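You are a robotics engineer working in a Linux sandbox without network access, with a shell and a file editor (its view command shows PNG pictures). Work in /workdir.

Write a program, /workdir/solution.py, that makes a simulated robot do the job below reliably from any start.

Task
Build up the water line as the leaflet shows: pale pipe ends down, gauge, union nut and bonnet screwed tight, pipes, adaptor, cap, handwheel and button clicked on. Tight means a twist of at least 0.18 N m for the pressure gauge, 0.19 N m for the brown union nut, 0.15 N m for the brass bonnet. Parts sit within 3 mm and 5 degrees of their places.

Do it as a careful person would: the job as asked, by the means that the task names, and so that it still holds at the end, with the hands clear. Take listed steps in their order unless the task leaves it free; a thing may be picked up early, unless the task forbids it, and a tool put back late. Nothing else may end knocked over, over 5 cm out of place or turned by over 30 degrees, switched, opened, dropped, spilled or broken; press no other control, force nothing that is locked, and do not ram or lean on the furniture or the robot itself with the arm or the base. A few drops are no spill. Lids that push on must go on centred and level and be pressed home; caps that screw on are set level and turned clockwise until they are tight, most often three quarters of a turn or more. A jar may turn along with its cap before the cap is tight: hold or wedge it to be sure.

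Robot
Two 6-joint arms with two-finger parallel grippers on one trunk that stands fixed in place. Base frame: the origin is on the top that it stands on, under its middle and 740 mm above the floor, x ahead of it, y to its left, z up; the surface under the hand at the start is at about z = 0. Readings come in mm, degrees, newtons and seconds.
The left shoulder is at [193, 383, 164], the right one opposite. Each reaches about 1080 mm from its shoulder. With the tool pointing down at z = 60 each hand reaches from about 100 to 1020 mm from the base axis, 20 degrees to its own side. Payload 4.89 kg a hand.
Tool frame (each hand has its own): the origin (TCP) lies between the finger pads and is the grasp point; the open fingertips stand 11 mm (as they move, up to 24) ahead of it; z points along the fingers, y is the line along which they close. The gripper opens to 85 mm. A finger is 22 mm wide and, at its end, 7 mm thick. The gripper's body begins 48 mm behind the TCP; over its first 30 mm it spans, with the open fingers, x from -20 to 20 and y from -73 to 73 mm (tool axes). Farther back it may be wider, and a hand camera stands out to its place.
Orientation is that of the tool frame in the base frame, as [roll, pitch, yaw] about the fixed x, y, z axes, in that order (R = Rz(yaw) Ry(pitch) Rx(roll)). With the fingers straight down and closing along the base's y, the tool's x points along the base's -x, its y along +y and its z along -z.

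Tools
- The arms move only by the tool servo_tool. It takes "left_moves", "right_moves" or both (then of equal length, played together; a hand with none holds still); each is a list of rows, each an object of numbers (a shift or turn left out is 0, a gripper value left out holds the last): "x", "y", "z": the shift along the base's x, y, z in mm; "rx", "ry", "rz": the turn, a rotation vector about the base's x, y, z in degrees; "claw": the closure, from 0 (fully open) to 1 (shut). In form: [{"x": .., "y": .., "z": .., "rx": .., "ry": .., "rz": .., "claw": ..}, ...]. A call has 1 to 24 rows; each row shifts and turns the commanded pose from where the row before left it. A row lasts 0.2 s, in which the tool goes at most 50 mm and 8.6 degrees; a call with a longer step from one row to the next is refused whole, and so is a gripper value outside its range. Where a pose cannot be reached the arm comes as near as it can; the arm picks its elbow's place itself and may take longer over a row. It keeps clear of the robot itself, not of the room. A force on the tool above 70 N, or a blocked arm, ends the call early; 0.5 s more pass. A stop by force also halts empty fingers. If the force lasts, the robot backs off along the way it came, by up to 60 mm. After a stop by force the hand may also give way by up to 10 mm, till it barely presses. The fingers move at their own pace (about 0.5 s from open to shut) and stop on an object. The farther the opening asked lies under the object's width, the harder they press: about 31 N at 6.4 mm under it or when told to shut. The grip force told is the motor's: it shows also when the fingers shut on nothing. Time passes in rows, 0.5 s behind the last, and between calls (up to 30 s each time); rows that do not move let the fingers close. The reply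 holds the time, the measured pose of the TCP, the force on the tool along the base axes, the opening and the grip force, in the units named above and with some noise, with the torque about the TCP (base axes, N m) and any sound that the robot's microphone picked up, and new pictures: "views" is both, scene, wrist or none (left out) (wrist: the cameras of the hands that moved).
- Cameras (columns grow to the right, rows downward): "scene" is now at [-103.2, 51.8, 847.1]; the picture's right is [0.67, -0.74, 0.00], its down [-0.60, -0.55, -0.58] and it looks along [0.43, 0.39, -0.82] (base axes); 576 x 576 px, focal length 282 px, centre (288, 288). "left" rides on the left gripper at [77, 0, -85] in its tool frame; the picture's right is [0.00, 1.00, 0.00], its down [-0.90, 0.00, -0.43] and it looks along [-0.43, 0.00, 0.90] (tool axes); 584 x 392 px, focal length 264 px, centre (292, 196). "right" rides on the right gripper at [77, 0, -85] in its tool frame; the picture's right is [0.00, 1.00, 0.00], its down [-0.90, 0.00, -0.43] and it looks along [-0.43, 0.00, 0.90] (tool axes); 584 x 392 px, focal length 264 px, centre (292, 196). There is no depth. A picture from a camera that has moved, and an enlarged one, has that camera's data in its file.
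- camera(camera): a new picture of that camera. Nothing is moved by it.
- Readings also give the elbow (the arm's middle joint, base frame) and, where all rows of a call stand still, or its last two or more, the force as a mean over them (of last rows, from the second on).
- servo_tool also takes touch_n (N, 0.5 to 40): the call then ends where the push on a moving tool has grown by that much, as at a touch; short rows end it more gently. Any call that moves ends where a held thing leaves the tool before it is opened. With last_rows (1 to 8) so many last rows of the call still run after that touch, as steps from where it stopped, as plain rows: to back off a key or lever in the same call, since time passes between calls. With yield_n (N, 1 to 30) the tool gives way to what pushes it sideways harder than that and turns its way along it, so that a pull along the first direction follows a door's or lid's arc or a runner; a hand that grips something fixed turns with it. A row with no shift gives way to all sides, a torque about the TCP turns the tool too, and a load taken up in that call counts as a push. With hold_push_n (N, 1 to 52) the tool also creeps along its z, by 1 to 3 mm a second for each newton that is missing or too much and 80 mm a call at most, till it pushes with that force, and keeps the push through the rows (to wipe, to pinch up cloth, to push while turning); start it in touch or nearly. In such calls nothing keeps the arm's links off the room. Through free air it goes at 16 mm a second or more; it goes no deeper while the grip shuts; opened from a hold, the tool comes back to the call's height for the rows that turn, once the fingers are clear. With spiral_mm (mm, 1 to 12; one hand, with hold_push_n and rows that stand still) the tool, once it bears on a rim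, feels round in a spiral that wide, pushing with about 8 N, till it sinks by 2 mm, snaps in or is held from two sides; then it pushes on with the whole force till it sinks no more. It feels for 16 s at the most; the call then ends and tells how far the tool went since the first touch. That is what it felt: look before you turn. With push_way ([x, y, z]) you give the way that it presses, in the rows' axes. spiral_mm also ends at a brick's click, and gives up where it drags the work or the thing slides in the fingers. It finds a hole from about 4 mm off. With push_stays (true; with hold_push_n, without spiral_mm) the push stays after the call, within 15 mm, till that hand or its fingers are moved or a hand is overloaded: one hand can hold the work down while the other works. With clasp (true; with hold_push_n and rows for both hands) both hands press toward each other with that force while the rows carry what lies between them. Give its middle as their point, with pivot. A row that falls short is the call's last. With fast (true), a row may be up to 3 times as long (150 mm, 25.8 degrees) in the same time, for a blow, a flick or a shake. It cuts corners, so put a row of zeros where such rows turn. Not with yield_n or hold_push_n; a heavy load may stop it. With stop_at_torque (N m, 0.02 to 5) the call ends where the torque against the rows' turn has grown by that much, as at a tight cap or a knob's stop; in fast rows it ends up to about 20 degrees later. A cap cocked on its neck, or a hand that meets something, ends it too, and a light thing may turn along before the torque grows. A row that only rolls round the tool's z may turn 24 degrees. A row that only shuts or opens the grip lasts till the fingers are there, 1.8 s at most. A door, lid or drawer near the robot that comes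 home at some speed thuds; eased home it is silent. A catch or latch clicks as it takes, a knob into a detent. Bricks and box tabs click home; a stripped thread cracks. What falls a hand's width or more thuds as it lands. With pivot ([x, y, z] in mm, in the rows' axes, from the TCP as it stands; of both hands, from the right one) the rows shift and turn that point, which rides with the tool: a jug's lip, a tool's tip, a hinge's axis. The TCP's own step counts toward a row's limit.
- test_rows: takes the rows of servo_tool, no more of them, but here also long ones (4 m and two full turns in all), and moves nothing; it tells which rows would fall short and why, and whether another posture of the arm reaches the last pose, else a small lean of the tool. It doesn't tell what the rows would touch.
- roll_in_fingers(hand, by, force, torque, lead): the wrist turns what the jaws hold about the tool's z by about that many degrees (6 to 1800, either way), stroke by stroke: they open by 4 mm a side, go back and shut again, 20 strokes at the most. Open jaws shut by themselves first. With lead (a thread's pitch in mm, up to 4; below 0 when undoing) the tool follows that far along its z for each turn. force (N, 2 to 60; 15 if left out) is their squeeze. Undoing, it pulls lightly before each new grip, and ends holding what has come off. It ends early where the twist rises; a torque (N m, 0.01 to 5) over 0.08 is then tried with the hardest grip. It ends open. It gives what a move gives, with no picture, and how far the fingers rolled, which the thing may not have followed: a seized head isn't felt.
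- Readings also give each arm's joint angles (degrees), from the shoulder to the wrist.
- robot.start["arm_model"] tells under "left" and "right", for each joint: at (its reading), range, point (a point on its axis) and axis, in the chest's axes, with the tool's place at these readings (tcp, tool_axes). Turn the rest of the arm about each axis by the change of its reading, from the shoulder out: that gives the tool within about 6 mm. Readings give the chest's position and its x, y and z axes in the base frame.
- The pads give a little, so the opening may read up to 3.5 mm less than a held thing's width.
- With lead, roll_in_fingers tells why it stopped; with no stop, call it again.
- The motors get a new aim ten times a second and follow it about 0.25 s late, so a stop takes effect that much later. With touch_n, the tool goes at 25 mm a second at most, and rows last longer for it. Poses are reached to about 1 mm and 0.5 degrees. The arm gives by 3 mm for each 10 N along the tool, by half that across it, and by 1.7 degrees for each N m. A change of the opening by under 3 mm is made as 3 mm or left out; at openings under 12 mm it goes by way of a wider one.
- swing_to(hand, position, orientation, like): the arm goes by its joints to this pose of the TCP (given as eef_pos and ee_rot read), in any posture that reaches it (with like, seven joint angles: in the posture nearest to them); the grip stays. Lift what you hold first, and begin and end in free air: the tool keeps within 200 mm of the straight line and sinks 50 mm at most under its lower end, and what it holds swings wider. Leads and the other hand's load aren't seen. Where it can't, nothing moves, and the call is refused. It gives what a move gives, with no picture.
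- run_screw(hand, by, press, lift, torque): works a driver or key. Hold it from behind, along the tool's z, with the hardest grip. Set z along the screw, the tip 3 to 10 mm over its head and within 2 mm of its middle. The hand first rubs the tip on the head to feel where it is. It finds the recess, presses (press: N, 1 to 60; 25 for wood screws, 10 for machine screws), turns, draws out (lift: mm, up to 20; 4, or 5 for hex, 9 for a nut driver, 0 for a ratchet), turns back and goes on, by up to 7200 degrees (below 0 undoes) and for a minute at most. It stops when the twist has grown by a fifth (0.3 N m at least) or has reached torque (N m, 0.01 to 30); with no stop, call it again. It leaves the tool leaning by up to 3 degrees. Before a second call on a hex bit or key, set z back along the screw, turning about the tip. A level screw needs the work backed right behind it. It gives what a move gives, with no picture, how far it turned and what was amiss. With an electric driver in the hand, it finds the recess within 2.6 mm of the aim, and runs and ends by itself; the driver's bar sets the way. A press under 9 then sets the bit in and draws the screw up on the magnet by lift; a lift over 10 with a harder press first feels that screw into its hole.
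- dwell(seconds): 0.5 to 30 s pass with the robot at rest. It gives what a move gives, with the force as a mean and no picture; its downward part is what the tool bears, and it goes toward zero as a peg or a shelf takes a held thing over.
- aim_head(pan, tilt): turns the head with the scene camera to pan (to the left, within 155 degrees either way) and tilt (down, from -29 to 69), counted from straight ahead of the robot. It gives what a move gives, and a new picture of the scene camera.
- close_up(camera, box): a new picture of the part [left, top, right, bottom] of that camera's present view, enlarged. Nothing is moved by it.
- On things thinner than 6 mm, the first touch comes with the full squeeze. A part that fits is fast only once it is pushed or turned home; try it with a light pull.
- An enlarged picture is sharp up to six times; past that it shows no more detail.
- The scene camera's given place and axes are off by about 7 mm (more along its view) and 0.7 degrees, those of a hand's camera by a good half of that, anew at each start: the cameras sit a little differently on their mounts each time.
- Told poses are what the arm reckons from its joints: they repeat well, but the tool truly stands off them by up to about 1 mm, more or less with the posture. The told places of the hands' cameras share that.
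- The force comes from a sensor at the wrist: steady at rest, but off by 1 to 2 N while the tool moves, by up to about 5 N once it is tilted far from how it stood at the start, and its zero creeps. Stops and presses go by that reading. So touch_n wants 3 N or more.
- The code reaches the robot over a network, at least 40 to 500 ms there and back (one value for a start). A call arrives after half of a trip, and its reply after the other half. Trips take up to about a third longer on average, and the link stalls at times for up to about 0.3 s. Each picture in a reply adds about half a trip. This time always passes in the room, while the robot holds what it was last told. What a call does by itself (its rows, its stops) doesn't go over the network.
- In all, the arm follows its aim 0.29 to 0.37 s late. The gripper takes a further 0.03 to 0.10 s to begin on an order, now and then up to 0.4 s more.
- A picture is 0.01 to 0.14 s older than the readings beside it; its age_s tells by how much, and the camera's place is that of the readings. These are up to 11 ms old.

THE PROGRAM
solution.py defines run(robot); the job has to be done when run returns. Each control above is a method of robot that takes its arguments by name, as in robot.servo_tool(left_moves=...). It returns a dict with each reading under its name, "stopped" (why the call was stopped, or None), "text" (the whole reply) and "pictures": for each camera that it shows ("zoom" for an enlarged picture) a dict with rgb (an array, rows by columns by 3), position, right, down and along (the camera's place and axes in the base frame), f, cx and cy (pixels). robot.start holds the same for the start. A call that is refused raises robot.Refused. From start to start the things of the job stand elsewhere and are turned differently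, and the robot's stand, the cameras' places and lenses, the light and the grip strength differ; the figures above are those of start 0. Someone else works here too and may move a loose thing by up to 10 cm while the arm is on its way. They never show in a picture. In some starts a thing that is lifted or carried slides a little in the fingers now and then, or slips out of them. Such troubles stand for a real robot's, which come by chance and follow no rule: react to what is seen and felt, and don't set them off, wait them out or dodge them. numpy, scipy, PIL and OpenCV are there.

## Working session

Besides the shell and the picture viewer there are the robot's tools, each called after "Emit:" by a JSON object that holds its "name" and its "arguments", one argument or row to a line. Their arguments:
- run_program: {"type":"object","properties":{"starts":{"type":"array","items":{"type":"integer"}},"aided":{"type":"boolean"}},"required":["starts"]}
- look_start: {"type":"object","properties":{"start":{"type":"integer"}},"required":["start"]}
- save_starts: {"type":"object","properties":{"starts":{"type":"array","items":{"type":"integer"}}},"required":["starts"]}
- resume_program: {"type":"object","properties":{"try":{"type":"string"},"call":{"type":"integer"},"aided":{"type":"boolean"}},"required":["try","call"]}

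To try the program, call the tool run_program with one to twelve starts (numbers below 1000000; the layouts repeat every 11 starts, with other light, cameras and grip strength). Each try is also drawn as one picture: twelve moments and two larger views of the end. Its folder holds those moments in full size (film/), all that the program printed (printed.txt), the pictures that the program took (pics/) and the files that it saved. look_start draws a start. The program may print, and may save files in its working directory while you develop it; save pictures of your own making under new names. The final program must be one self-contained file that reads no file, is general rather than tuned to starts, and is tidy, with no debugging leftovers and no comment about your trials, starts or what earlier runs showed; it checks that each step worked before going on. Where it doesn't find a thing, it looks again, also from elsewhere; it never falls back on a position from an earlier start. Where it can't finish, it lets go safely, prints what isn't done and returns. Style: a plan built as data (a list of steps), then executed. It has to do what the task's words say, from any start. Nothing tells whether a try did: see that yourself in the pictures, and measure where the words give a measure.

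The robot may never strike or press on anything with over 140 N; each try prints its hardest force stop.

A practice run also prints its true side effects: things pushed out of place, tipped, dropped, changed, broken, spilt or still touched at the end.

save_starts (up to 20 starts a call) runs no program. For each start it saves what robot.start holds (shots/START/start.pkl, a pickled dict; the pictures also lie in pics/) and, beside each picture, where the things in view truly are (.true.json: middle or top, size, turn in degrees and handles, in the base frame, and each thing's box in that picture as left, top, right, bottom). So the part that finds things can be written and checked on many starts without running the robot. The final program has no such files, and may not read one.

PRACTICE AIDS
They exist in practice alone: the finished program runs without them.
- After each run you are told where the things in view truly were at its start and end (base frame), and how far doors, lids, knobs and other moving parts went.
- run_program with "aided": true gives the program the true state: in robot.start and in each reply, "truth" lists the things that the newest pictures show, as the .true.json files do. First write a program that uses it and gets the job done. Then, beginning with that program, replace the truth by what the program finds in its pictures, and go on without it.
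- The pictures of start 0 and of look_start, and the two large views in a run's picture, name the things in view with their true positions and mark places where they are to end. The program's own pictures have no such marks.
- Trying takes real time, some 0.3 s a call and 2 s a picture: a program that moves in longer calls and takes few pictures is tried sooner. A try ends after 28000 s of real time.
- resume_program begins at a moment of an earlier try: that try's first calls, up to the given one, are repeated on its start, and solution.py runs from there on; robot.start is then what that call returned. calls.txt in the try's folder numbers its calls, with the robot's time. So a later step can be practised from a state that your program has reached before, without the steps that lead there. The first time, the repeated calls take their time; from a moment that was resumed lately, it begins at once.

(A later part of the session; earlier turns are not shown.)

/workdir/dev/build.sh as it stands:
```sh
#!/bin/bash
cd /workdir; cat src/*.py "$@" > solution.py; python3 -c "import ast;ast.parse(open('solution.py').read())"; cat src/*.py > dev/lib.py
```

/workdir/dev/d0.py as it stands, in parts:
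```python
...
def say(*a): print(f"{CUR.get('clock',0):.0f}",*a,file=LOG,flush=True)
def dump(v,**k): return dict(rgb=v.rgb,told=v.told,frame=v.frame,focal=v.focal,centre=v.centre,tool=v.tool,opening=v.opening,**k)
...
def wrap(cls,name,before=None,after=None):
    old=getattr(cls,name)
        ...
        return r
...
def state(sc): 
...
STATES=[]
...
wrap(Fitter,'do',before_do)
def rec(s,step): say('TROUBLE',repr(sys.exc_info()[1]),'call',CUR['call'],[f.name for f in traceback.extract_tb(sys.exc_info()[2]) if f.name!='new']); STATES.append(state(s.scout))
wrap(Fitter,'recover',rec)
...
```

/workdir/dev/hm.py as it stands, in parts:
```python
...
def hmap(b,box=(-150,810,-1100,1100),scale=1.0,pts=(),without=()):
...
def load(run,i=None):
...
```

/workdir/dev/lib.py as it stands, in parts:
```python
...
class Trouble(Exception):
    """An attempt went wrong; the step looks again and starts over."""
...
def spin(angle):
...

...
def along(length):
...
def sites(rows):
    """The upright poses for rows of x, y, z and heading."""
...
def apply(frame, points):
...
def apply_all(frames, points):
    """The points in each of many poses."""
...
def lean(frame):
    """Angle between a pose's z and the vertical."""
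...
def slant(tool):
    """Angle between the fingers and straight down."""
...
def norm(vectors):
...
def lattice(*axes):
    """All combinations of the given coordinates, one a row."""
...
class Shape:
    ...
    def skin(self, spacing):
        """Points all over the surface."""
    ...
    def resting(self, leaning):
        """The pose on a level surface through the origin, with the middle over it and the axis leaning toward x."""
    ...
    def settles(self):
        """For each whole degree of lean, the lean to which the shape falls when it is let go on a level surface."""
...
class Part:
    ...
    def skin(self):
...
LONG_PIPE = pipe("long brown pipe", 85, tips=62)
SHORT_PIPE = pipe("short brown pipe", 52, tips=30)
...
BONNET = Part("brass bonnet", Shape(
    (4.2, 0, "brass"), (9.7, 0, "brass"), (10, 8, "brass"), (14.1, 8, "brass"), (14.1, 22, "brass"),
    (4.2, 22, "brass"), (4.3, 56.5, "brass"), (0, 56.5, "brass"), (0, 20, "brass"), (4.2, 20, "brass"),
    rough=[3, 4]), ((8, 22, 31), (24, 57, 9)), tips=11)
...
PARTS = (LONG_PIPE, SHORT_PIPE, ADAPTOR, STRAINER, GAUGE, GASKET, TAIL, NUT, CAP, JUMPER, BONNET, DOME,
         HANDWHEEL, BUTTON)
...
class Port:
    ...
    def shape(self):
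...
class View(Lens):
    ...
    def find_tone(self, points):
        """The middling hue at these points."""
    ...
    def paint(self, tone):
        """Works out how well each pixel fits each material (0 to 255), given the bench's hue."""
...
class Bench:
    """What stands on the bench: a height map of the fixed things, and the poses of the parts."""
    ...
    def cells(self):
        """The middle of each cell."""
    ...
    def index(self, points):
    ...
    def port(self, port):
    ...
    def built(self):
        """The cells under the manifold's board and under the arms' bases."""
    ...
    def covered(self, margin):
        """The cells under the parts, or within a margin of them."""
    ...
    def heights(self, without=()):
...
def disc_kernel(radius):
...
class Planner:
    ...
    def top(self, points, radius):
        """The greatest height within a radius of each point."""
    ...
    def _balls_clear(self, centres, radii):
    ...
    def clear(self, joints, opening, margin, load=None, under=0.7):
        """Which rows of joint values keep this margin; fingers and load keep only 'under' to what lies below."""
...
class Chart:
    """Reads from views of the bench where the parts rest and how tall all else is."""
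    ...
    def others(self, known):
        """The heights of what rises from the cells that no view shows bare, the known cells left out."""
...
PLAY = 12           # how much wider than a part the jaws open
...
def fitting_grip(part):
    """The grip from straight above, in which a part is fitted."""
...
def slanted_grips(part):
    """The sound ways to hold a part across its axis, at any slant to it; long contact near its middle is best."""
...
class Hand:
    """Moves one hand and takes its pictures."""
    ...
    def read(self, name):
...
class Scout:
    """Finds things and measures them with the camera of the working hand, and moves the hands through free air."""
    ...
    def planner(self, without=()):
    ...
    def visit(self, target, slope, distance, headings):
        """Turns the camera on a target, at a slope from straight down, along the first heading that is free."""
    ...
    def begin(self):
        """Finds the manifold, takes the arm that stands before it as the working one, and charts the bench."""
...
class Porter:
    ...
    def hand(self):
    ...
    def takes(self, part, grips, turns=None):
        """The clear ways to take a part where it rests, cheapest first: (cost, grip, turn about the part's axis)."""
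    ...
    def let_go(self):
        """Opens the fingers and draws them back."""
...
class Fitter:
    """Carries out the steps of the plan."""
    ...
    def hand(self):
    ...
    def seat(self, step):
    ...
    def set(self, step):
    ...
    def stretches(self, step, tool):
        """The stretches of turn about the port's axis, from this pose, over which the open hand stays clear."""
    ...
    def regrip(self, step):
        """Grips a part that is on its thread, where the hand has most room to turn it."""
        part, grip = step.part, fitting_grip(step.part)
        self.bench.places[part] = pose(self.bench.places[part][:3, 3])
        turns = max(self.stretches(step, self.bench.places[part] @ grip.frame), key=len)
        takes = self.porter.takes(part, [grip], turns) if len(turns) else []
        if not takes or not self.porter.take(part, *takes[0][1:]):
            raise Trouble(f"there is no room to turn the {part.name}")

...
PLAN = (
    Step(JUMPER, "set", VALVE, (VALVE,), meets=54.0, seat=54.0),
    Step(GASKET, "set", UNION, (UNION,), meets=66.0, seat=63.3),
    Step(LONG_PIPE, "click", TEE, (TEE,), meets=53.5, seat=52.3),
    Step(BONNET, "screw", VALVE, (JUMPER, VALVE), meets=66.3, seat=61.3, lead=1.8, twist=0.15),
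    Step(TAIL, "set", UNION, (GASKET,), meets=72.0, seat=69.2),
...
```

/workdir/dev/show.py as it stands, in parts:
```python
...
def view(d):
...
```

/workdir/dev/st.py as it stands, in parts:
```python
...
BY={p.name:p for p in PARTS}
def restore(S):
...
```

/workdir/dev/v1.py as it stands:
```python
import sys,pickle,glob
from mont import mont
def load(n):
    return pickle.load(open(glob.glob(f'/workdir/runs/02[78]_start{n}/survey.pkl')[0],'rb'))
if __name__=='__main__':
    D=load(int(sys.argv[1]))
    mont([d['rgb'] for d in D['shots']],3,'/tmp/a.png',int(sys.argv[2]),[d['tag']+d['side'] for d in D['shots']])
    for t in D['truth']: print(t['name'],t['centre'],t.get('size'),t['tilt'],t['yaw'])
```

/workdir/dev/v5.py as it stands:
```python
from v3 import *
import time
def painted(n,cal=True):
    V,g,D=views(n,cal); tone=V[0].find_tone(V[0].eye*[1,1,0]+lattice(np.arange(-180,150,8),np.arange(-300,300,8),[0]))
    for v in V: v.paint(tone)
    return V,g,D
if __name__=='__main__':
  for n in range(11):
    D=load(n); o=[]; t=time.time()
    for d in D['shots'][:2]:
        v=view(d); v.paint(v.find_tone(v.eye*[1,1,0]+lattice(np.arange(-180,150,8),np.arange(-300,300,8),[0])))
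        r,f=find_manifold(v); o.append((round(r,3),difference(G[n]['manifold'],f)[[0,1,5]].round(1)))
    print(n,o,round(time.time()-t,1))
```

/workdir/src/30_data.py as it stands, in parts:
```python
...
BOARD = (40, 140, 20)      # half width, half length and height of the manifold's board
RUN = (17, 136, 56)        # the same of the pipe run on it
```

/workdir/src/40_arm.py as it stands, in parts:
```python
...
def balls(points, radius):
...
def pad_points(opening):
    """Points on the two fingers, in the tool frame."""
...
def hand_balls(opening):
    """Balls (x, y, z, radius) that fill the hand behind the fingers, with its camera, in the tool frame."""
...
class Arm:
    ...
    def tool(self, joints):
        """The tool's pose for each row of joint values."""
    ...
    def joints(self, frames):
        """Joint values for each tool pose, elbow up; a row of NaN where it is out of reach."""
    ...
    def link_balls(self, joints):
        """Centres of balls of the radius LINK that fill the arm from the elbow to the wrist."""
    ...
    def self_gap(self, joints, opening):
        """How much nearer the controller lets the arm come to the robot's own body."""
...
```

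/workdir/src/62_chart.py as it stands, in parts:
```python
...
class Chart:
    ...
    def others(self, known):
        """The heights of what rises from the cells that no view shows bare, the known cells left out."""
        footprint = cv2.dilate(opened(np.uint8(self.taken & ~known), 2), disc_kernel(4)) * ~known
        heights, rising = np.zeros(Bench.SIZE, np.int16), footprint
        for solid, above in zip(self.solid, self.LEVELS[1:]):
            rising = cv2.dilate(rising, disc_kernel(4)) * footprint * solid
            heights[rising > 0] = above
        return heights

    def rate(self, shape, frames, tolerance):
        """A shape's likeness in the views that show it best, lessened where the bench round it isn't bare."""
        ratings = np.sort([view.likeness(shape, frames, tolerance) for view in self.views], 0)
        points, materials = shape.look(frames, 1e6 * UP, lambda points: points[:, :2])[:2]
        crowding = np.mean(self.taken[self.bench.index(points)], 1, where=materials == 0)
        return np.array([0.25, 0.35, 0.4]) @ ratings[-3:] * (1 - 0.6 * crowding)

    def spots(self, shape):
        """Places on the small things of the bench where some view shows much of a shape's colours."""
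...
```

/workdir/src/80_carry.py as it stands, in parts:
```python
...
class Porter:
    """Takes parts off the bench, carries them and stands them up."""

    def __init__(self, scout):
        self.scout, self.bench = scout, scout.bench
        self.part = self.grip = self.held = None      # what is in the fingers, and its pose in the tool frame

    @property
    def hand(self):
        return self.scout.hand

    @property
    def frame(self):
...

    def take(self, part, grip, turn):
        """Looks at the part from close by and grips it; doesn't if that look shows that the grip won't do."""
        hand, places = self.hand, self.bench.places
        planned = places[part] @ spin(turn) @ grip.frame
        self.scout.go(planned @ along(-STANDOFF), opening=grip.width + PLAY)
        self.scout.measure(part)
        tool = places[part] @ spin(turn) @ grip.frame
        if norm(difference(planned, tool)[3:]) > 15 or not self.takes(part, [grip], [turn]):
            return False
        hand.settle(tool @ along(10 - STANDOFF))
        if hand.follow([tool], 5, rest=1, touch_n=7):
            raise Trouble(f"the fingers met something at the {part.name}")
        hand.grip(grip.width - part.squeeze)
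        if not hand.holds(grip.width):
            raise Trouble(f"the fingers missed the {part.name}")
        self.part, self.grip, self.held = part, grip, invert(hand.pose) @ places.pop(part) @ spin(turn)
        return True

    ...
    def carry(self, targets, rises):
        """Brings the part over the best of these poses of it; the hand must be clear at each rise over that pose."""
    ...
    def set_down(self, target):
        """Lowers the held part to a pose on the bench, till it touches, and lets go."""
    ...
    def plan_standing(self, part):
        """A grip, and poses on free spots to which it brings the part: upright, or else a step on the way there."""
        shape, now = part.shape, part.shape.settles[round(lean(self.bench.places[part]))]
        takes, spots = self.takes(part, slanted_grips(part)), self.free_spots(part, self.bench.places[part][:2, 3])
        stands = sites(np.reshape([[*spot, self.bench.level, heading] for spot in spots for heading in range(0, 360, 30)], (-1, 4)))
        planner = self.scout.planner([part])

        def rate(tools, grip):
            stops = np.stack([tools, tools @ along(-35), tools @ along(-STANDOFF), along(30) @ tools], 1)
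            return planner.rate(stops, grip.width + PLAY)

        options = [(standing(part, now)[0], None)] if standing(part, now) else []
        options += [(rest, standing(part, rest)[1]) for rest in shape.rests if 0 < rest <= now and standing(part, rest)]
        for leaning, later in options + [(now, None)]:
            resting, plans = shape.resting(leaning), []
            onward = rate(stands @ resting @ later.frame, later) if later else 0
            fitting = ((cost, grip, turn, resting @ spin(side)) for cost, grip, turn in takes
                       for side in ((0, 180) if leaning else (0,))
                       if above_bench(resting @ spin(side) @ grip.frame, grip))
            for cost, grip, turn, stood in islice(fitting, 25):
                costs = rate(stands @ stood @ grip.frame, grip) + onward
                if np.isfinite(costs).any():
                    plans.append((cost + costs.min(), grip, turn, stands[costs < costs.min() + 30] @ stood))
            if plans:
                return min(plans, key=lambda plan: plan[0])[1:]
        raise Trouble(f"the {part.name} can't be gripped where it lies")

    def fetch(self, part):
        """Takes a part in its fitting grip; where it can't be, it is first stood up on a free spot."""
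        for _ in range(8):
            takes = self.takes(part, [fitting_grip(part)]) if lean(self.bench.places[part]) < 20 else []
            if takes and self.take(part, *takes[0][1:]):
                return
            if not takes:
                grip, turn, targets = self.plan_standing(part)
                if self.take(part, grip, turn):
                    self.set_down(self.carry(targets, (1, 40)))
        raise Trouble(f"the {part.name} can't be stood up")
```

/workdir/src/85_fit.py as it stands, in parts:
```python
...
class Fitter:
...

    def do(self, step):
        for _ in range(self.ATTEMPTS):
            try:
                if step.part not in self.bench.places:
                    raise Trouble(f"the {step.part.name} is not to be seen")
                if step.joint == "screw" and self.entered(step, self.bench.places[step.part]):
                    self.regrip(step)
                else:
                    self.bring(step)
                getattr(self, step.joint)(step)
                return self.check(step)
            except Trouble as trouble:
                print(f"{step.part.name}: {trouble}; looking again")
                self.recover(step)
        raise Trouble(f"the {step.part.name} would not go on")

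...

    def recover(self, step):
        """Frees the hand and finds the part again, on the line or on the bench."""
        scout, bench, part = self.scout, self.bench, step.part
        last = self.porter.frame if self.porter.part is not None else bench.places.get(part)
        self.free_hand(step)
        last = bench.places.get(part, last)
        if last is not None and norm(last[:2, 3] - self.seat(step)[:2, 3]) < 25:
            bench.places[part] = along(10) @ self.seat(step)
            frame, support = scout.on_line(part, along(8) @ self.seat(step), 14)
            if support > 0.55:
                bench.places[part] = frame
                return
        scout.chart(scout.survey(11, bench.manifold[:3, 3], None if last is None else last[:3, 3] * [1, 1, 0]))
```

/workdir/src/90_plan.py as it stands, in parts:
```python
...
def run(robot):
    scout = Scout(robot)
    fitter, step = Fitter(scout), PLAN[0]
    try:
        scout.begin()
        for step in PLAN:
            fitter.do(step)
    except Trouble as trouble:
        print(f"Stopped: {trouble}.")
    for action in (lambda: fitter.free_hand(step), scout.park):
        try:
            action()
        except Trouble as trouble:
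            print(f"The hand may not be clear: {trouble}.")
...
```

```bash
cd /workdir/dev; cat v3.py | head -30; sed -n 1,30p v6.py
```

```text
from show import *
from v1 import load
np.set_printoptions(suppress=True,precision=2)
G=pickle.load(open('gt.pkl','rb'))
def views(n,cal=True):
    D=load(n); g=G[n]; V=[view(d) for d in D['shots'] if d['side']==g['side']]
    if cal:
        for v in V: v.frame=v.told@g['mount']
    return V,g,D
def feat(c):
    l=np.log(c+4.); return np.stack([l[...,0]-l[...,1],l[...,2]-l[...,1],l.mean(-1)],-1)
if __name__=='__main__':
  R=[]
  for n in range(11):
    V,g,D=views(n); refs=[]
    for k,v in enumerate(V):
        pts=apply(g['manifold'],lattice(np.arange(-200,160,6),np.arange(-400,400,6),[0])); px=v.project(pts)
        ok=v.within(px)&~v.behind_fingers(pts); F=feat(v.smooth)
        f=F[px[ok,1].round().astype(int),px[ok,0].round().astype(int)]; ref=np.median(f,0); refs.append(ref)
        # bench truth: far from everything in truth
        far=np.ones(len(pts),bool); sh=pts+(v.eye-pts)*np.linspace(0,70,6)[:,None,None]/v.eye[2]
        for t in D['truth']: far&=(norm(sh[...,:2]-t['centre'][:2])>(max(t['size'])*.6+8 if t['name']!='leaflet' else 0)).all(0)
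        L=apply(invert(g['manifold']),sh); far&=~((abs(L[...,0])<46)&(abs(L[...,1])<146)).any(0)
        far&=(norm(sh[...,:2]-[60,420*np.sign(g['manifold'][1,3])])>150).all(0)&(abs(L[0,:,1])<330)
        f=F[px[ok&far,1].round().astype(int),px[ok&far,0].round().astype(int)]-ref
        R.append(np.c_[f,np.full((len(f),4),[0,-1,n,k])])
        for j,p in enumerate(PARTS):
            fr=g['places'][p.name]; c=apply(fr,p.shape.middle); u=v.project(c); r=int(p.shape.reach*v.scale(c)*1.4)+2
            if not v.within(u) or v.behind_fingers(apply(fr,p.shape.skin(8))).any(): continue
            s=apply(fr,p.shape.skin(8)); s=apply(invert(g['manifold']),s+(v.eye-s)*np.linspace(0,60,6)[:,None,None]/v.eye[2])
from v5 import *
for n in map(int,sys.argv[1].split(',')):
    V,g,D=painted(n); b=Bench([np.array([60,420]),np.array([60,-420])]); b.manifold=g['manifold']; b.level=g['manifold'][2,3]; t=time.time()
    C=Chart(b,V); t1=time.time()-t
    o=[]
    for p in PARTS:
        cs=C.candidates(p.shape); gt=g['places'][p.name]
        def d(f,q=p): return norm(apply(f,p.shape.middle)-apply(g['places'][q.name],q.shape.middle))
        def right(f): return d(f)<6 and abs(f[:3,2]@gt[:3,2])>.9
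        r=max([c for c,f in cs if right(f)],default=0); s=max([c for c,f in cs if d(f)<16 and not right(f)],default=0)
        w=max([c for c,f in cs if d(f)>=16 and min(d(f,q)-q.shape.reach for q in PARTS)<0],default=0); x=max([c for c,f in cs if min(d(f,q)-q.shape.reach for q in PARTS)>0],default=0)
        o.append(f'{p.name.split()[-1][:3]} {100*r:.0f}/{100*s:.0f}/{100*w:.0f}/{100*x:.0f}'+('!' if r<max(s,w,x) else ''))
    print(n,round(time.time()-t),' '.join(o),flush=True)
```

```bash
cd /workdir/dev; cat > g3.py <<'EOF'
"caches the charted heights of the 11 layouts"
from hm import *
import v1
G=pickle.load(open('gt.pkl','rb')); out={}
for n,g in G.items():
    D=v1.load(n); V=[view(d) for d in D['shots'] if d['side']==g['side']]
    tone=None
    for v in V:
        v.frame=v.told@g['mount']
        if tone is None: tone=v.find_tone(lattice(np.arange(160, 490, 8), np.arange(-720, 720, 8), [0]))
        v.paint(tone)
    b=Bench([np.array([60,420]),np.array([60,-420])]); b.manifold=g['manifold']; b.level=g['manifold'][2,3]; b.places={BY[k]:f for k,f in g['places'].items()}
    out[n]=dict(g,others=Chart(b,V).others(b.built()|b.covered(6)))
pickle.dump(out,open('lay.pkl','wb'))
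EOF
time python3 g3.py
cat > lay.py <<'EOF'
from hm import *
LAY=pickle.load(open('/workdir/dev/lay.pkl','rb')); S0=load('032_start5')[0]
def layout(n):
    g=LAY[n]; S=dict(S0,side=g['side'],manifold=g['manifold'],level=g['manifold'][2,3],others=g['others'].copy(),places=g['places'],fitted=[],mount=g['mount'])
    S['joints']=np.array([0,-8,86,78,90,0.]); return restore(S)
EOF
cat > g4.py <<'EOF'
from lay import *
import time
for n in range(11):
    r,s=layout(n); f=Fitter(s); p=f.porter; b=s.bench; o=[]; t=time.time(); first=dict(b.places)
    for step in PLAN:
        part=step.part; up=lean(b.places[part])<20
        tk=p.takes(part,[fitting_grip(part)]) if up else []
        if not tk or tk[0][0]>40:
            ts=p.takes(part,slanted_grips(part)); now=b.places; b.places=dict(first); t0=p.takes(part,slanted_grips(part)); b.places=now
            c=lambda t:'%.0f(%d)'%(t[0][0],len(t)) if t else '--'
            if not ts or ts[0][0]>50 or tk: o.append(f"{part.name.split()[-1]}{'' if up else '_'} {c(tk)} {c(ts)} early {c(t0)}")
        b.places[part]=f.seat(step); b.fitted.append(part)
    print(n,round(time.time()-t),' | '.join(o),flush=True)
EOF
python3 g4.py
```

```text
0 14 
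1 10 
2 8 button -- 85(3) early 48(59)
3 6 pipe_ -- -- early -- | pipe_ -- 61(8) early 61(19)
4 9 
5 11 nut -- -- early 17(363) | handwheel -- 85(2) early 18(181) | pipe_ -- 62(7) early 7(141)
6 8 jumper 64(2) 39(309) early 39(309) | pipe_ -- 56(37) early 56(37) | bonnet_ -- 98(8) early 98(8) | pipe_ -- -- early 18(10)
7 11 jumper 63(3) 9(1382) early 9(1382) | cap -- 91(2) early 15(469)
8 12 nut -- 56(8) early 16(202) | pipe_ -- -- early --
9 6 bonnet_ -- 87(82) early 87(82) | nut -- -- early 11(338)
10 8 bonnet_ -- -- early -- | handwheel -- 82(18) early 22(140)
real	0m37.864s
user	0m35.307s
sys	0m3.857s
```

```bash
cd /workdir/dev; cat > g5.py <<'EOF'
from lay import *
ims=[]
for n,part in ((3,LONG_PIPE),(8,SHORT_PIPE),(10,BONNET),(6,BONNET),(9,BONNET),(6,SHORT_PIPE)):
    r,s=layout(n); b=s.bench; fr=b.places[part]; c=apply(fr,part.shape.middle); base=s.hand.arm.shoulder
    print(n,part.name,c.round(),'axis',fr[:3,2],'dist',norm((c-base)[:2]).round())
    P=s.planner([part]); arm=s.hand.arm
    for w in {g.width for g in slanted_grips(part)}:
        op=w+PLAY; hb=hand_balls(op)
        T=np.array([fr@spin(t)@g.frame for g in slanted_grips(part) if g.width==w for t in (0,180)]); T=T[[slant(x)<66 for x in T]]
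        J=arm.joints(T); ok=np.isfinite(J[:,0]); sg=np.full(len(T),-99.); sg[ok]=arm.self_gap(J[ok],op)
        tips=apply_all(T,pad_points(op)); cc=apply_all(T,hb[:,:3]); tp=(tips[...,2]-.7>P.top(tips,2)).all(1); hd=P._balls_clear(cc,hb[:,3]+2)
        print('   w',w,len(T),'reach',ok.sum(),'self',(sg>-2).sum(),'tips',tp.sum(),'hand',hd.sum(),'t&h',(tp&hd).sum(),'all',(tp&hd&(sg>-2)).sum(), 'best sg',sg[tp&hd].max(initial=-99).round())
    im=hmap(b,(c[0]-150,c[0]+150,c[1]-150,c[1]+150),2,pts=[(*base[:2],0,75),(*c,50)]) if c[0]>0 else None
    ims.append(cv2.resize(im,(300,300)))
cv2.imwrite('/tmp/a.png',np.vstack([np.hstack(ims[:3]),np.hstack(ims[3:])]))
EOF
python3 g5.py
```

```text
3 long brown pipe [162. 565.  13.] axis [-0.17  0.99  0.  ] dist 177.0
   w 25 924 reach 204 self 132 tips 536 hand 825 t&h 502 all 60 best sg 87.0
8 short brown pipe [562.   4.  13.] axis [0.02 1.   0.  ] dist 658.0
   w 25 1109 reach 1109 self 1109 tips 485 hand 154 t&h 92 all 92 best sg 166.0
10 brass bonnet [ 122. -577.   14.] axis [-0.39 -0.92  0.  ] dist 168.0
   w 9 559 reach 147 self 104 tips 352 hand 482 t&h 314 all 54 best sg 79.0
   w 31 812 reach 166 self 91 tips 524 hand 646 t&h 454 all 48 best sg 43.0
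6 brass bonnet [234. 388.  14.] axis [0.49 0.87 0.  ] dist 177.0
   w 9 559 reach 181 self 90 tips 352 hand 398 t&h 286 all 15 best sg 15.0
   w 31 812 reach 207 self 51 tips 580 hand 551 t&h 404 all 0 best sg -3.0
9 brass bonnet [276. 314.  14.] axis [-0.18  0.98  0.  ] dist 241.0
   w 9 559 reach 307 self 209 tips 259 hand 342 t&h 192 all 82 best sg 73.0
   w 31 812 reach 476 self 426 tips 0 hand 0 t&h 0 all 0 best sg -99.0
6 short brown pipe [164. 510.  13.] axis [ 0.91 -0.41  0.  ] dist 137.0
   w 25 1109 reach 282 self 188 tips 613 hand 739 t&h 456 all 18 best sg 18.0
```

View /tmp/a.png

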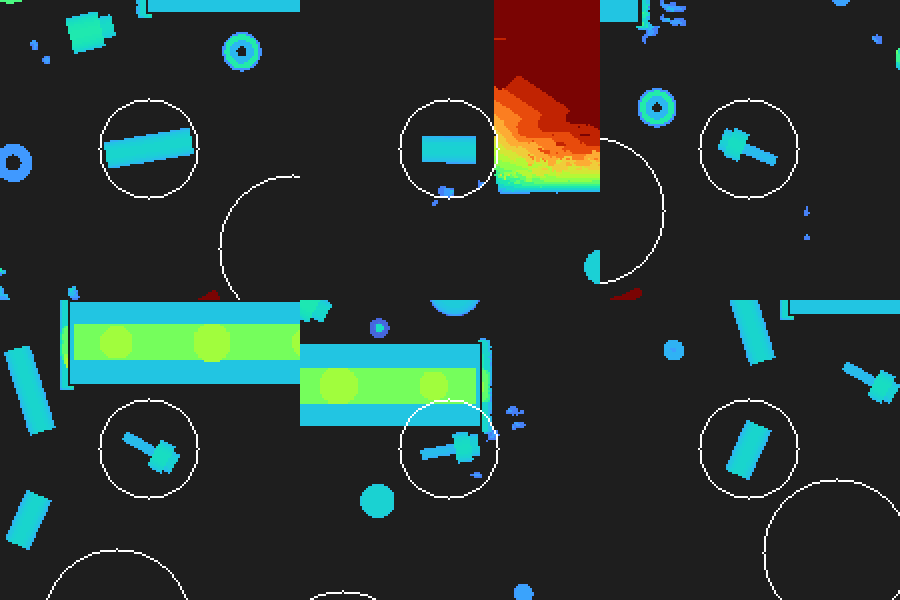

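```bash
cd /workdir/dev; cat > g5.py <<'EOF'
from lay import *
ims=[]
for n,part in ((3,LONG_PIPE),(8,SHORT_PIPE),(10,BONNET),(6,BONNET)):
    r,s=layout(n); b=s.bench; fr=b.places[part]; c=apply(fr,part.shape.middle); base=s.hand.arm.shoulder
    print(n,part.name)
    P=s.planner([part]); arm=s.hand.arm
    for w in {g.width for g in slanted_grips(part)}:
        op=w+PLAY; hb=hand_balls(op)
        T0=np.array([fr@spin(t)@g.frame for g in slanted_grips(part) if g.width==w for t in (0,180)]); T0=T0[[slant(x)<66 for x in T0]]
        keep=None
        for name,T in (('at',T0),('up',along(12)@T0),('b15',T0@along(-15)),('b40',T0@along(-40)),('b75',T0@along(-75))):
            J=arm.joints(T); ok=np.isfinite(J[:,0]); sg=np.full(len(T),-99.); sg[ok]=arm.self_gap(J[ok],op)
            tips=apply_all(T,pad_points(op)); cc=apply_all(T,hb[:,:3]); tp=(tips[...,2]-.7>P.top(tips,2)).all(1); hd=P._balls_clear(cc,hb[:,3]+2)
            lk=ok.copy(); lk[ok]=P._balls_clear(arm.link_balls(J[ok]),np.array(74.))
            if keep is None: keep=tp&hd&(sg>-2); print('  w',w,'slants',sorted({round(slant(x)) for x in T[keep]}), J[keep][:1].round())
            print('    ',name,keep.sum(),'reach',(ok&keep).sum(),'self',((sg>-2)&keep).sum(),'tips',(tp&keep).sum(),'hand',(hd&keep).sum(),'links',(lk&keep).sum())
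            if name=='at' and keep.any(): pts=balls(arm.link_balls(J[keep][:1])[0],72); print(pts[-4:,:3].round().tolist())
    ims.append(hmap(b,(-150,810,c[1]-400,c[1]+400),.9,pts=pts)[:432,:360])
cv2.imwrite('/tmp/a.png',np.hstack([cv2.resize(i,(270,324)) for i in ims]))
EOF
python3 g5.py
```

```text
3 long brown pipe
  w 25 slants [15, 23, 30, 37, 45, 52, 60] [[-101.    7.  142.   96.   91.   -1.]]
     at 60 reach 60 self 60 tips 60 hand 60 links 0
[[-2.0, 675.0, 241.0], [68.0, 683.0, 251.0], [143.0, 685.0, 267.0], [136.0, 721.0, 220.0]]
     up 60 reach 60 self 60 tips 60 hand 60 links 0
     b15 60 reach 60 self 60 tips 60 hand 60 links 0
     b40 60 reach 60 self 60 tips 60 hand 60 links 0
     b75 60 reach 60 self 60 tips 60 hand 60 links 11
8 short brown pipe
  w 25 slants [0, 8, 15, 23, 30, 37, 38] [[ 33.  38.  86. 116. 102. 125.]]
     at 92 reach 92 self 92 tips 92 hand 92 links 0
[[566.0, -106.0, 270.0], [520.0, -52.0, 276.0], [464.0, -1.0, 279.0], [514.0, 31.0, 270.0]]
     up 92 reach 92 self 92 tips 92 hand 92 links 0
     b15 92 reach 92 self 92 tips 92 hand 82 links 0
     b40 92 reach 92 self 92 tips 92 hand 70 links 0
     b75 92 reach 92 self 92 tips 92 hand 67 links 28
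10 brass bonnet
  w 9 slants [23, 30, 37, 45, 52, 60] [[-117.  -13.  151.  108.   92.   -3.]]
     at 54 reach 54 self 54 tips 54 hand 54 links 0
[[-27.0, -572.0, 279.0], [39.0, -596.0, 288.0], [113.0, -614.0, 298.0], [90.0, -660.0, 268.0]]
     up 54 reach 54 self 54 tips 54 hand 54 links 0
     b15 54 reach 54 self 54 tips 54 hand 54 links 0
     b40 54 reach 54 self 54 tips 54 hand 54 links 0
     b75 54 reach 54 self 54 tips 54 hand 54 links 22
  w 31 slants [37, 45, 52, 60] [[-117.  -10.  151.  103.   92.   -3.]]
     at 48 reach 48 self 48 tips 48 hand 48 links 0
[[-29.0, -577.0, 270.0], [36.0, -601.0, 279.0], [110.0, -620.0, 291.0], [88.0, -663.0, 255.0]]
     up 48 reach 48 self 48 tips 48 hand 48 links 0
     b15 48 reach 48 self 48 tips 48 hand 48 links 0
     b40 48 reach 48 self 48 tips 48 hand 48 links 0
     b75 48 reach 48 self 48 tips 48 hand 48 links 0
6 brass bonnet
  w 9 slants [15, 22, 30, 37] [[ -50.  -27.  157.  108.   86. -171.]]
     at 15 reach 15 self 15 tips 15 hand 15 links 15
[[127.0, 517.0, 283.0], [176.0, 466.0, 291.0], [221.0, 404.0, 298.0], [256.0, 447.0, 276.0]]
     up 15 reach 15 self 15 tips 15 hand 15 links 15
     b15 15 reach 12 self 12 tips 15 hand 15 links 12
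     b40 15 reach 8 self 8 tips 15 hand 15 links 8
     b75 15 reach 8 self 8 tips 15 hand 15 links 8
  w 31 slants [] []
     at 0 reach 0 self 0 tips 0 hand 0 links 0
     up 0 reach 0 self 0 tips 0 hand 0 links 0
     b15 0 reach 0 self 0 tips 0 hand 0 links 0
     b40 0 reach 0 self 0 tips 0 hand 0 links 0
     b75 0 reach 0 self 0 tips 0 hand 0 links 0
```

View /tmp/a.png

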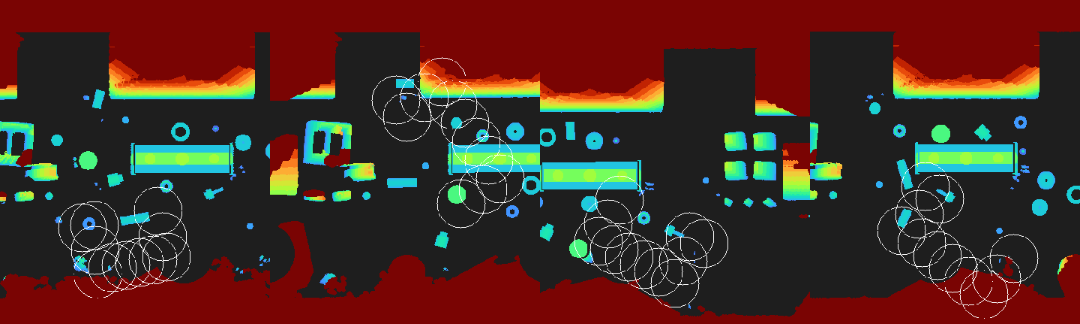

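```bash
cd /workdir/dev; cat > g6.py <<'EOF'
from lay import *
from collections import defaultdict
n,part=8,SHORT_PIPE
r,s=layout(n); b=s.bench; fr=b.places[part]; P=s.planner([part]); arm=s.hand.arm; op=25+PLAY; hb=hand_balls(op)
T=np.array([fr@spin(t)@g.frame for g in slanted_grips(part) for t in (0,180)]); T=T[[slant(x)<66 for x in T]]
J=arm.joints(T); tips=apply_all(T,pad_points(op)); cc=apply_all(T,hb[:,:3]); tp=(tips[...,2]-.7>P.top(tips,2)).all(1); hd=P._balls_clear(cc,hb[:,3]+2); lk=P._balls_clear(arm.link_balls(J),np.array(74.))
D=defaultdict(list)
for k in range(len(T)): D[(round(np.degrees(np.arctan2(-T[k][1,2],-T[k][2,2]))/7.5)*7.5,int(np.sign(T[k][:3,0]@np.cross(T[k][:3,2],[1,0,0]))))].append((tp[k],hd[k],lk[k],tp[k]&hd[k]&lk[k]))
for k in sorted(D): print(k,len(D[k]),np.sum(D[k],0),end=' | ')
cv2.imwrite('/tmp/a.png',hmap(b,(400,760,-200,260),3))
EOF
python3 g6.py
```

```text
(-60.0, -1) 34 [6 0 0 0] | (-60.0, 1) 34 [6 0 0 0] | (-52.5, -1) 35 [6 0 0 0] | (-52.5, 1) 35 [6 0 0 0] | (-45.0, -1) 35 [14  0  0  0] | (-45.0, 1) 35 [14  0  0  0] | (-37.5, -1) 37 [14  0  0  0] | (-37.5, 1) 37 [14  0  0  0] | (-30.0, -1) 37 [15  0  0  0] | (-30.0, 1) 37 [15  0  0  0] | (-22.5, -1) 31 [14  0  0  0] | (-22.5, 1) 31 [14  0  0  0] | (-15.0, -1) 31 [21  0  0  0] | (-15.0, 1) 31 [21  0  0  0] | (-7.5, -1) 31 [22  0  0  0] | (-7.5, 1) 31 [22  0  0  0] | (0.0, -1) 27 [18  8  0  0] | (0.0, 1) 24 [15  0  0  0] | (7.5, -1) 30 [21 15  0  0] | (7.5, 1) 30 [21  0  0  0] | (15.0, -1) 30 [21 24  0  0] | (15.0, 1) 30 [21  1  0  0] | (22.5, -1) 30 [14 30  0  0] | (22.5, 1) 30 [14 14  0  0] | (30.0, -1) 35 [15 27  0  0] | (30.0, 1) 35 [15 17  0  0] | (37.5, -1) 35 [15  9  0  0] | (37.5, 1) 35 [15  9  0  0] | (45.0, -1) 33 [14  0  0  0] | (45.0, 1) 33 [14  0  0  0] | (52.5, -1) 33 [7 0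 0 0] | (52.5, 1) 33 [7 0 0 0] | (60.0, -1) 32 [7 0 0 0] | (60.0, 1) 32 [7 0 0 0] | 
```

View /tmp/a.png

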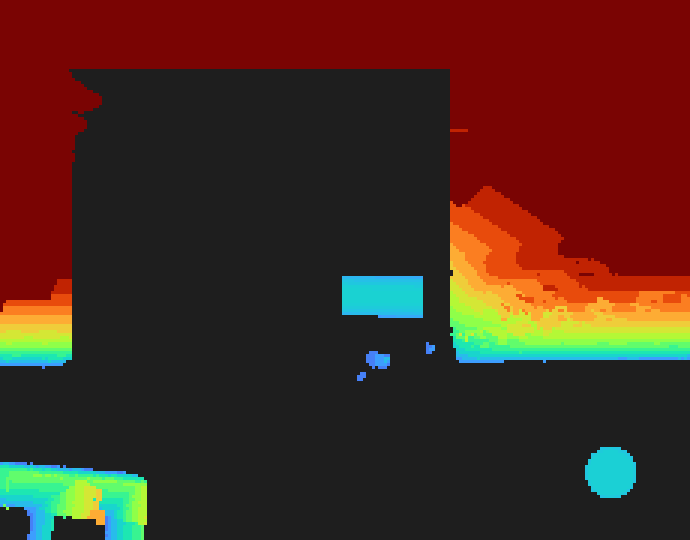

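```bash
cd /workdir; ls shots/8/pics; python3 - <<'EOF'
import json,glob,cv2,numpy as np
seen=set()
for n in range(11):
  for f in glob.glob(f'/workdir/shots/{n}/pics/*.true.json'):
    d=json.load(open(f)); d=d if isinstance(d,list) else d.get('things',d)
    for t in d:
        if max(t['size'])>90 and (n,t['name'],tuple(t['centre'])) not in seen and 'manifold' not in t['name']: seen.add((n,t['name'],tuple(t['centre']))); print(n,t['name'],t['centre'],t['size'],t.get('tilt'),t.get('foot_top_z'))
im=[cv2.imread(glob.glob(f'/workdir/shots/{n}/pics/*scene.png')[0]) for n in (8,3)]
cv2.imwrite('/tmp/a.png',np.hstack(im))
EOF
```

```text
000_left.json
000_left.png
000_left.true.json
000_right.json
000_right.png
000_right.true.json
000_scene.json
000_scene.png
000_scene.true.json
0 white cover plate [335.0, 885.0, 6.0] [124.0, 124.0, 11.0] 0 [0.0, 11.0]
1 leaflet [614.0, -980.0, 133.0] [420.0, 193.0, 265.0] 0 [0.0, 265.0]
```

View /tmp/a.png

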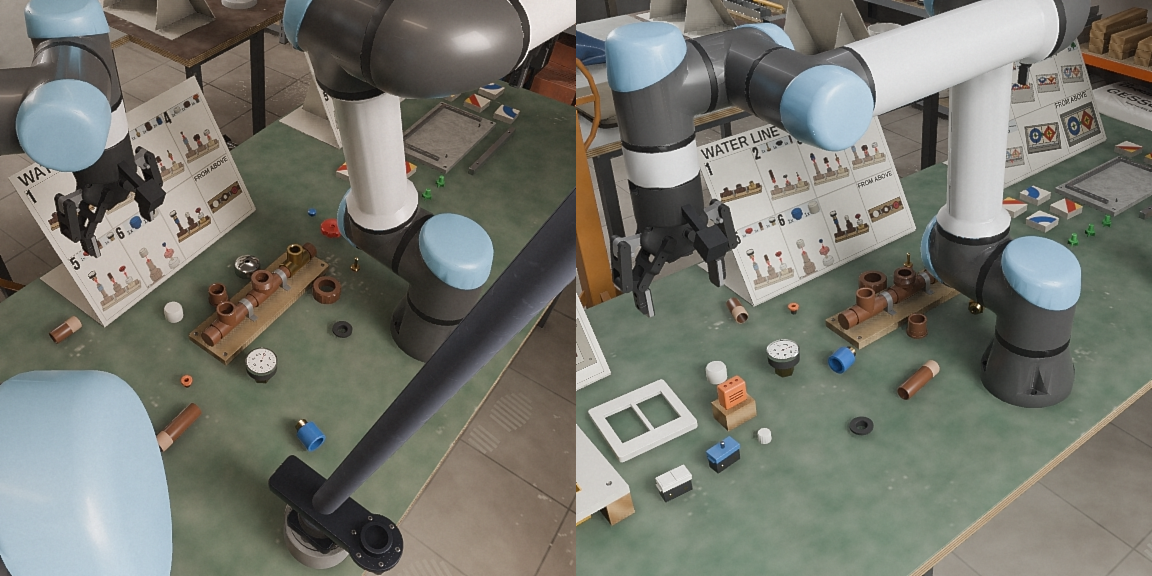

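```bash
cd /workdir; python3 - <<'EOF'
def sub(path, old, new, count=1):
    s=open(path).read(); assert s.count(old)>=1,(path,old); open(path,'w').write(s.replace(old,new,count))
sub('src/62_chart.py','''            heights[rising > 0] = above
        return heights
''','''            heights[rising > 0] = above
        return np.minimum(heights, self.ceiling(footprint))

    def ceiling(self, footprint):
        """What no view can tell: things beside the bases are low, and the long ones at the far side are easels."""
        ahead = self.bench.cells[..., 0]
        easels = cv2.morphologyEx(footprint, cv2.MORPH_OPEN, np.ones((1, 151))) * (ahead > 450) > 0
        depth = ahead - np.maximum.accumulate(np.where(easels, -np.inf, ahead), 0)
        ceiling = np.where(easels, 12 + EASEL_SLOPE * depth, Bench.TALLEST)
        return np.where(ahead < self.bench.bases[0][0], Bench.TALLEST / 2, ceiling).astype(np.int16)
''')
sub('src/30_data.py','''RUN = (17, 136, 56)        # the same of the pipe run on it
''','''RUN = (17, 136, 56)        # the same of the pipe run on it
EASEL_SLOPE = 1.4          # of the stands on which the leaflets lean back
''')
EOF
dev/build.sh dev/d0.py; cd dev; python3 g3.py; python3 g4.py; python3 g6.py >/dev/null
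```

```text
0 16 
1 12 
2 10 button -- 54(8) early 48(64)
3 6 pipe_ -- 61(11) early 61(21)
4 7 
5 6 nut -- -- early 17(363) | handwheel -- 85(2) early 18(181)
6 5 jumper 64(2) 39(331) early 39(331) | pipe_ -- 56(37) early 56(37) | bonnet_ -- 98(8) early 98(8) | pipe_ -- -- early 18(10)
7 9 
8 14 nut -- 56(8) early 16(202)
9 4 bonnet_ -- 87(82) early 87(82) | nut -- -- early 11(338)
10 8 handwheel -- 60(21) early 22(140)
```

View /tmp/a.png

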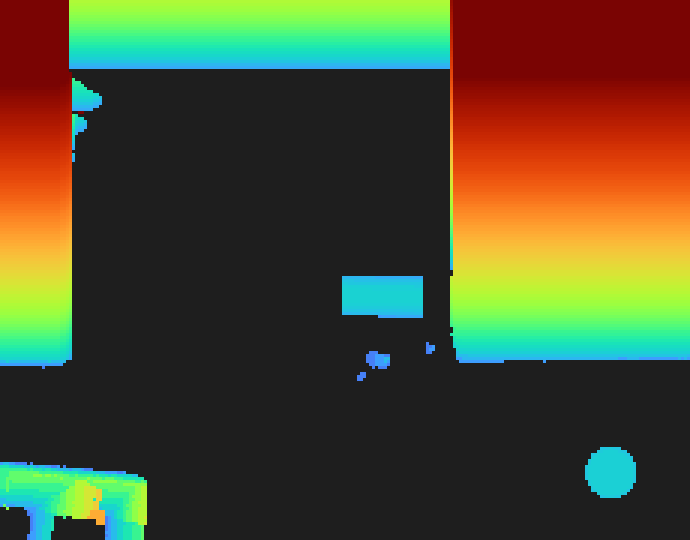

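```bash
cd /workdir; python3 - <<'EOF'
def sub(path, old, new, count=1):
    s=open(path).read(); assert s.count(old)>=1,(path,old); open(path,'w').write(s.replace(old,new,count))
sub('src/62_chart.py','''np.ones((1, 151))) * (ahead > 450) > 0''','''np.ones((1, 151))) * (np.abs(ahead - 585) < 130) > 0''')
C='src/80_carry.py'
sub(C,'''    def take(self, part, grip, turn):''','''    def any_takes(self, part):
        """The same for grips at any slant; where room is scarce, finer turns are tried."""
        takes = self.takes(part, slanted_grips(part))
        if takes and takes[0][0] < self.CRAMPED:
            return takes
        return self.takes(part, slanted_grips(part), np.arange(0, 360, 5))

    def effort(self, part):
        """The cost of the easiest way to take a part."""
        takes = self.takes(part, [fitting_grip(part)]) if lean(self.bench.places[part]) < 20 else []
        takes = takes or self.takes(part, slanted_grips(part))
        return takes[0][0] if takes else np.inf

    def take(self, part, grip, turn):''')
sub(C,'''    """Takes parts off the bench, carries them and stands them up."""
''','''    """Takes parts off the bench, carries them and stands them up."""

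    CRAMPED = 50      # the cost of a take that leaves hardly any room
''')
sub(C,'''takes, spots = self.takes(part, slanted_grips(part)), self''','''takes, spots = self.any_takes(part), self''')
sub(C,'''    def fetch(self, part):''','''    def stand(self, part):
        """Stands a part up on a free spot, or brings it a step nearer to that."""
        grip, turn, targets = self.plan_standing(part)
        if self.take(part, grip, turn):
            self.set_down(self.carry(targets, (1, 40)))

    def fetch(self, part):''')
sub(C,'''                grip, turn, targets = self.plan_standing(part)
                if self.take(part, grip, turn):
                    self.set_down(self.carry(targets, (1, 40)))
        raise''','''                self.stand(part)
        raise''')
F='src/85_fit.py'
sub(F,'''    def do(self, step):''','''    def walled_in(self, plan):
        """The steps whose parts will be much harder to take than now, once the line has grown."""
        bench, charted, efforts = self.bench, self.bench.places, {}
        bench.places = dict(charted)
        for step in plan:
            efforts[step] = self.porter.effort(step.part) if step.part in charted else 0
            bench.places[step.part] = self.seat(step)
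        bench.places = charted
        return [step for step, effort in efforts.items()
                if effort > Porter.CRAMPED and self.porter.effort(step.part) < effort - 20]

    def make_room(self, plan):
        """Moves the parts that would be walled in to free spots."""
        for _ in range(self.ATTEMPTS):
            for step in self.walled_in(plan)[:1]:
                try:
                    self.porter.stand(step.part)
                except Trouble as trouble:
                    self.recover(step, trouble)
                break
            else:
                return

    def do(self, step):''')
sub(F,'''                print(f"{step.part.name}: {trouble}; looking again")
                self.recover(step)
''','''                self.recover(step, trouble)
''')
sub(F,'''    def recover(self, step):
        """Frees the hand and finds the part again, on the line or on the bench."""
''','''    def recover(self, step, trouble):
        """Frees the hand and finds the part again, on the line or on the bench."""
        print(f"Looking again, as {trouble}.")
''')
sub(F,'''        for _ in range(self.ATTEMPTS):
            for step in self.walled_in(plan)[:1]:
                try:
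                    self.porter.stand(step.part)
                except Trouble as trouble:
                    self.recover(step, trouble)
                break
            else:
                return
''','''        for _ in range(self.ATTEMPTS):
            steps = self.walled_in(plan)
            if not steps:
                return
            try:
                self.porter.stand(steps[0].part)
            except Trouble as trouble:
                self.recover(steps[0], trouble)
''')
sub('src/90_plan.py','''        scout.begin()
''','''        scout.begin()
        fitter.make_room(PLAN)
''')
sub('dev/d0.py','def rec(s,step):','def rec(s,step,trouble):')
sub('dev/d0.py','''SURV=[]''','''wrap(Porter,'stand',lambda s,part:(CUR.update(porter=s),say(' stand',part.name)))
wrap(Fitter,'holding_pose',after=lambda s,r,step:say('  holder z',r[:3,2],'slant %.0f'%slant(r)))
wrap(Scout,'chart_approach',after=lambda s,r:STATES.append(state(s)))
_twist=Hand.twist
SURV=[]''')
EOF
dev/build.sh dev/d0.py; cd dev; python3 g3.py; cat f1.py | head -50
```

```text
from fake import *
D=pickle.load(open('/workdir/runs/029_start0/survey.pkl','rb'))
for d in D['shots']: print(d['frame'][:3,3].round(),d['joints'].round())
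r=Fake(); s=Scout(r)
for h in (s.hand,s.other): h.settle(along(350-h.pose[2,3])@h.pose); h.grip(14)
for _ in range(2): s.change_hands(); s.park()
s.go(D['shots'][0]['tool']); s.bench.manifold=D['manifold']
class V: 
    def paint(s,t): pass
Hand.panorama=lambda h:V()
old=Planner.way
def way(p,a,b,o,l=None):
    w=old(p,a,b,o,l); print(a.round(),b.round(),p.arm.tool(np.array([b]))[0,:3,3].round(),None if w is None else len(w))
    if w is None:
        q=p.between(a,b); print([int(p.clear(q[i:i+1],o,2,l,2)[0]) for i in range(len(q))]); print(p.arm.self_gap(q,o).round()); print(p.arm.tool(q)[:,2,3].round())
    return w
Planner.way=way
s.survey(10)
```

```bash
cd /workdir/dev; cat > dry.py <<'EOF'
"whole job on the kinematic fake with perfect perception; dry.py first last (numbers >= 11: random layouts)"
from lay import *
import time,traceback
from scipy.spatial import cKDTree
def randomise(s,seed):
    b=s.bench; rng=np.random.default_rng(seed); side=np.sign(b.manifold[1,3])
    E=np.array([apply(f,BY[k].shape.middle)[:2]-[0,g['manifold'][1,3]] for g in LAY.values() for k,f in g['places'].items()])
    old=b.places; b.places={}
    for p in sorted(PARTS,key=lambda p:-p.shape.reach):
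        rest=p.shape.settles[round(lean(old[p]))]; H=cv2.dilate(b.heights(),disc_kernel(6))
        while True:
            c=E[rng.integers(len(E))]*[1,rng.choice([-1,1])]+rng.normal(0,25,2)+[0,b.manifold[1,3]]
            f=sites([[*c,b.level,rng.uniform(0,360)]])[0]@p.shape.resting(rest); sk=apply(f,p.skin[::7])
            if 60<c[0]<580 and norm(c-s.hand.arm.shoulder[:2])>116 and norm(sk[:,:2]-s.hand.arm.shoulder[:2]).min()>95 and H[b.index(sk)].max()<8 and all(norm(c-apply(q,k.shape.middle)[:2])>p.shape.radius+k.shape.radius+14 for k,q in b.places.items()): break
        b.places[p]=f
OUT=[]
Hand.look=lambda *a:None; Hand.holds=lambda *a:True; Scout.measure=lambda *a:None; Scout.in_hand=lambda s,p,h:h
Scout.receiver=lambda s,g,h:(s.bench.port(g) if g in PORTS else s.bench.places[g])[:2,3]
def on_line(s,part,guess,doubt,headings=(90, -90, 120, -120, 60, -60, 0, 30, -30, 150, -150)):
    m=apply(guess,part.shape.middle); v=[s.visit(m,sl,190,h) for sl,h in ((30,(0,30,-30,60,-60,150,-150)),(60,headings))]
    if not all(v): OUT.append(f'view{v}:{part.name}')
    return guess,1.0
Scout.on_line=on_line
def approach(s):
    b=s.bench; m=(b.cells[...,0]<500); b.others=np.where(m,np.minimum(b.others,80),b.others)
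Scout.chart_approach=approach
_take=Porter.take
def take(s,part,grip,turn):
    s.hand.robot.least=grip.width; r=_take(s,part,grip,turn); OUT.append('.'); return r
Porter.take=take
_grip=Hand.grip
Hand.grip=lambda s,o:_grip(s,max(o,getattr(s.robot,'least',0)) if o!=14 else o)
def wind(s,step,limit,twist=None):
    room=next((t for t in s.stretches(step,along(-max(0,s.height-step.seat))@s.hand.pose) if 0 in t),[0]); span=min(120,room[-1]-room[0])
    if span<120: OUT.append(f'span{span}:{step.part.name}')
    s.porter.let_go(); s.bench.places[step.part]=s.seat(step)
    if span<30: raise Trouble('no room to turn')
Fitter.wind=wind
Fitter.click=lambda s,step:s.porter.let_go()
def recover(s,step,trouble): raise RuntimeError(f'{step.part.name} at {apply(s.bench.places[step.part],step.part.shape.middle)[:2].round() if step.part in s.bench.places else None}: {trouble} {[f.name for f in traceback.extract_tb(sys.exc_info()[2])]}')
Fitter.recover=recover
def job(n):
    r,s=layout(n%11); OUT.clear(); t=time.time()
    if n>=11: randomise(s,n)
    f=Fitter(s)
    try: f.make_room(PLAN)
    except RuntimeError as e: OUT.append(f'\n   FAIL early {e}\n')
    OUT.append('|')
    for step in PLAN:
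        try: f.do(step)
        except (RuntimeError,Trouble) as e:
            OUT.append(f'\n   FAIL {e}\n'); f.porter.part=None; s.bench.places[step.part]=f.seat(step); s.bench.fitted.append(step.part)
            r.put(s.hand.side,s.hand.arm.tool([[0,-8,86,78,90,0.]])[0]); s.hand.reading=r.r; s.hand.aim=s.hand.pose
    print(n,'%.0fs'%(time.time()-t),r.rows,''.join(o if len(o)==1 else f' {o} ' for o in OUT),flush=True)
if __name__=='__main__':
    for n in (range(int(sys.argv[1]),int(sys.argv[2])+1) if len(sys.argv)>2 else map(int,sys.argv[1].split(','))): job(n)
EOF
export OMP_NUM_THREADS=1 OPENBLAS_NUM_THREADS=1; (python3 dry.py 0 5 > /tmp/d1.txt 2>&1 & python3 dry.py 6 10 > /tmp/d2.txt 2>&1; wait); cat /tmp/d1.txt /tmp/d2.txt | cut -c1-400
```

```text
0 34s 2974 |.................. span75:pressure gauge ......
1 57s 3264 |................................ 
   FAIL white test cap at [ 441. -219.]: the white test cap can't be stood up ['do', 'bring', 'fetch']
 
2 59s 3370 .|.................. span105:pressure gauge ............ 
   FAIL blue index button at [451. 461.]: the blue index button can't be stood up ['do', 'bring', 'fetch']
 .
3 30s 2880 |................ span75:pressure gauge .......
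4 54s 3107 |............... span75:pressure gauge .............. 
   FAIL white test cap at [451. 571.]: the white test cap can't be stood up ['do', 'bring', 'fetch']
 
5 37s 2885 ..|.............. span75:pressure gauge .......
6 25s 2827 .|.....................
7 24s 2710 |........... 
   FAIL chrome cover dome at [159. 360.]: the chrome cover dome can't be gripped where it lies ['do', 'bring', 'fetch', 'stand', 'plan_standing']
 .... span75:pressure gauge ........
8 66s 3140 .|............................ 
   FAIL white test cap at [ 451. -149.]: the white test cap can't be stood up ['do', 'bring', 'fetch']
 
9 38s 2939 .|................ span75:pressure gauge .......
10 66s 3354 .|.............................. 
   FAIL white test cap at [301. -99.]: the white test cap can't be stood up ['do', 'bring', 'fetch']
 
```

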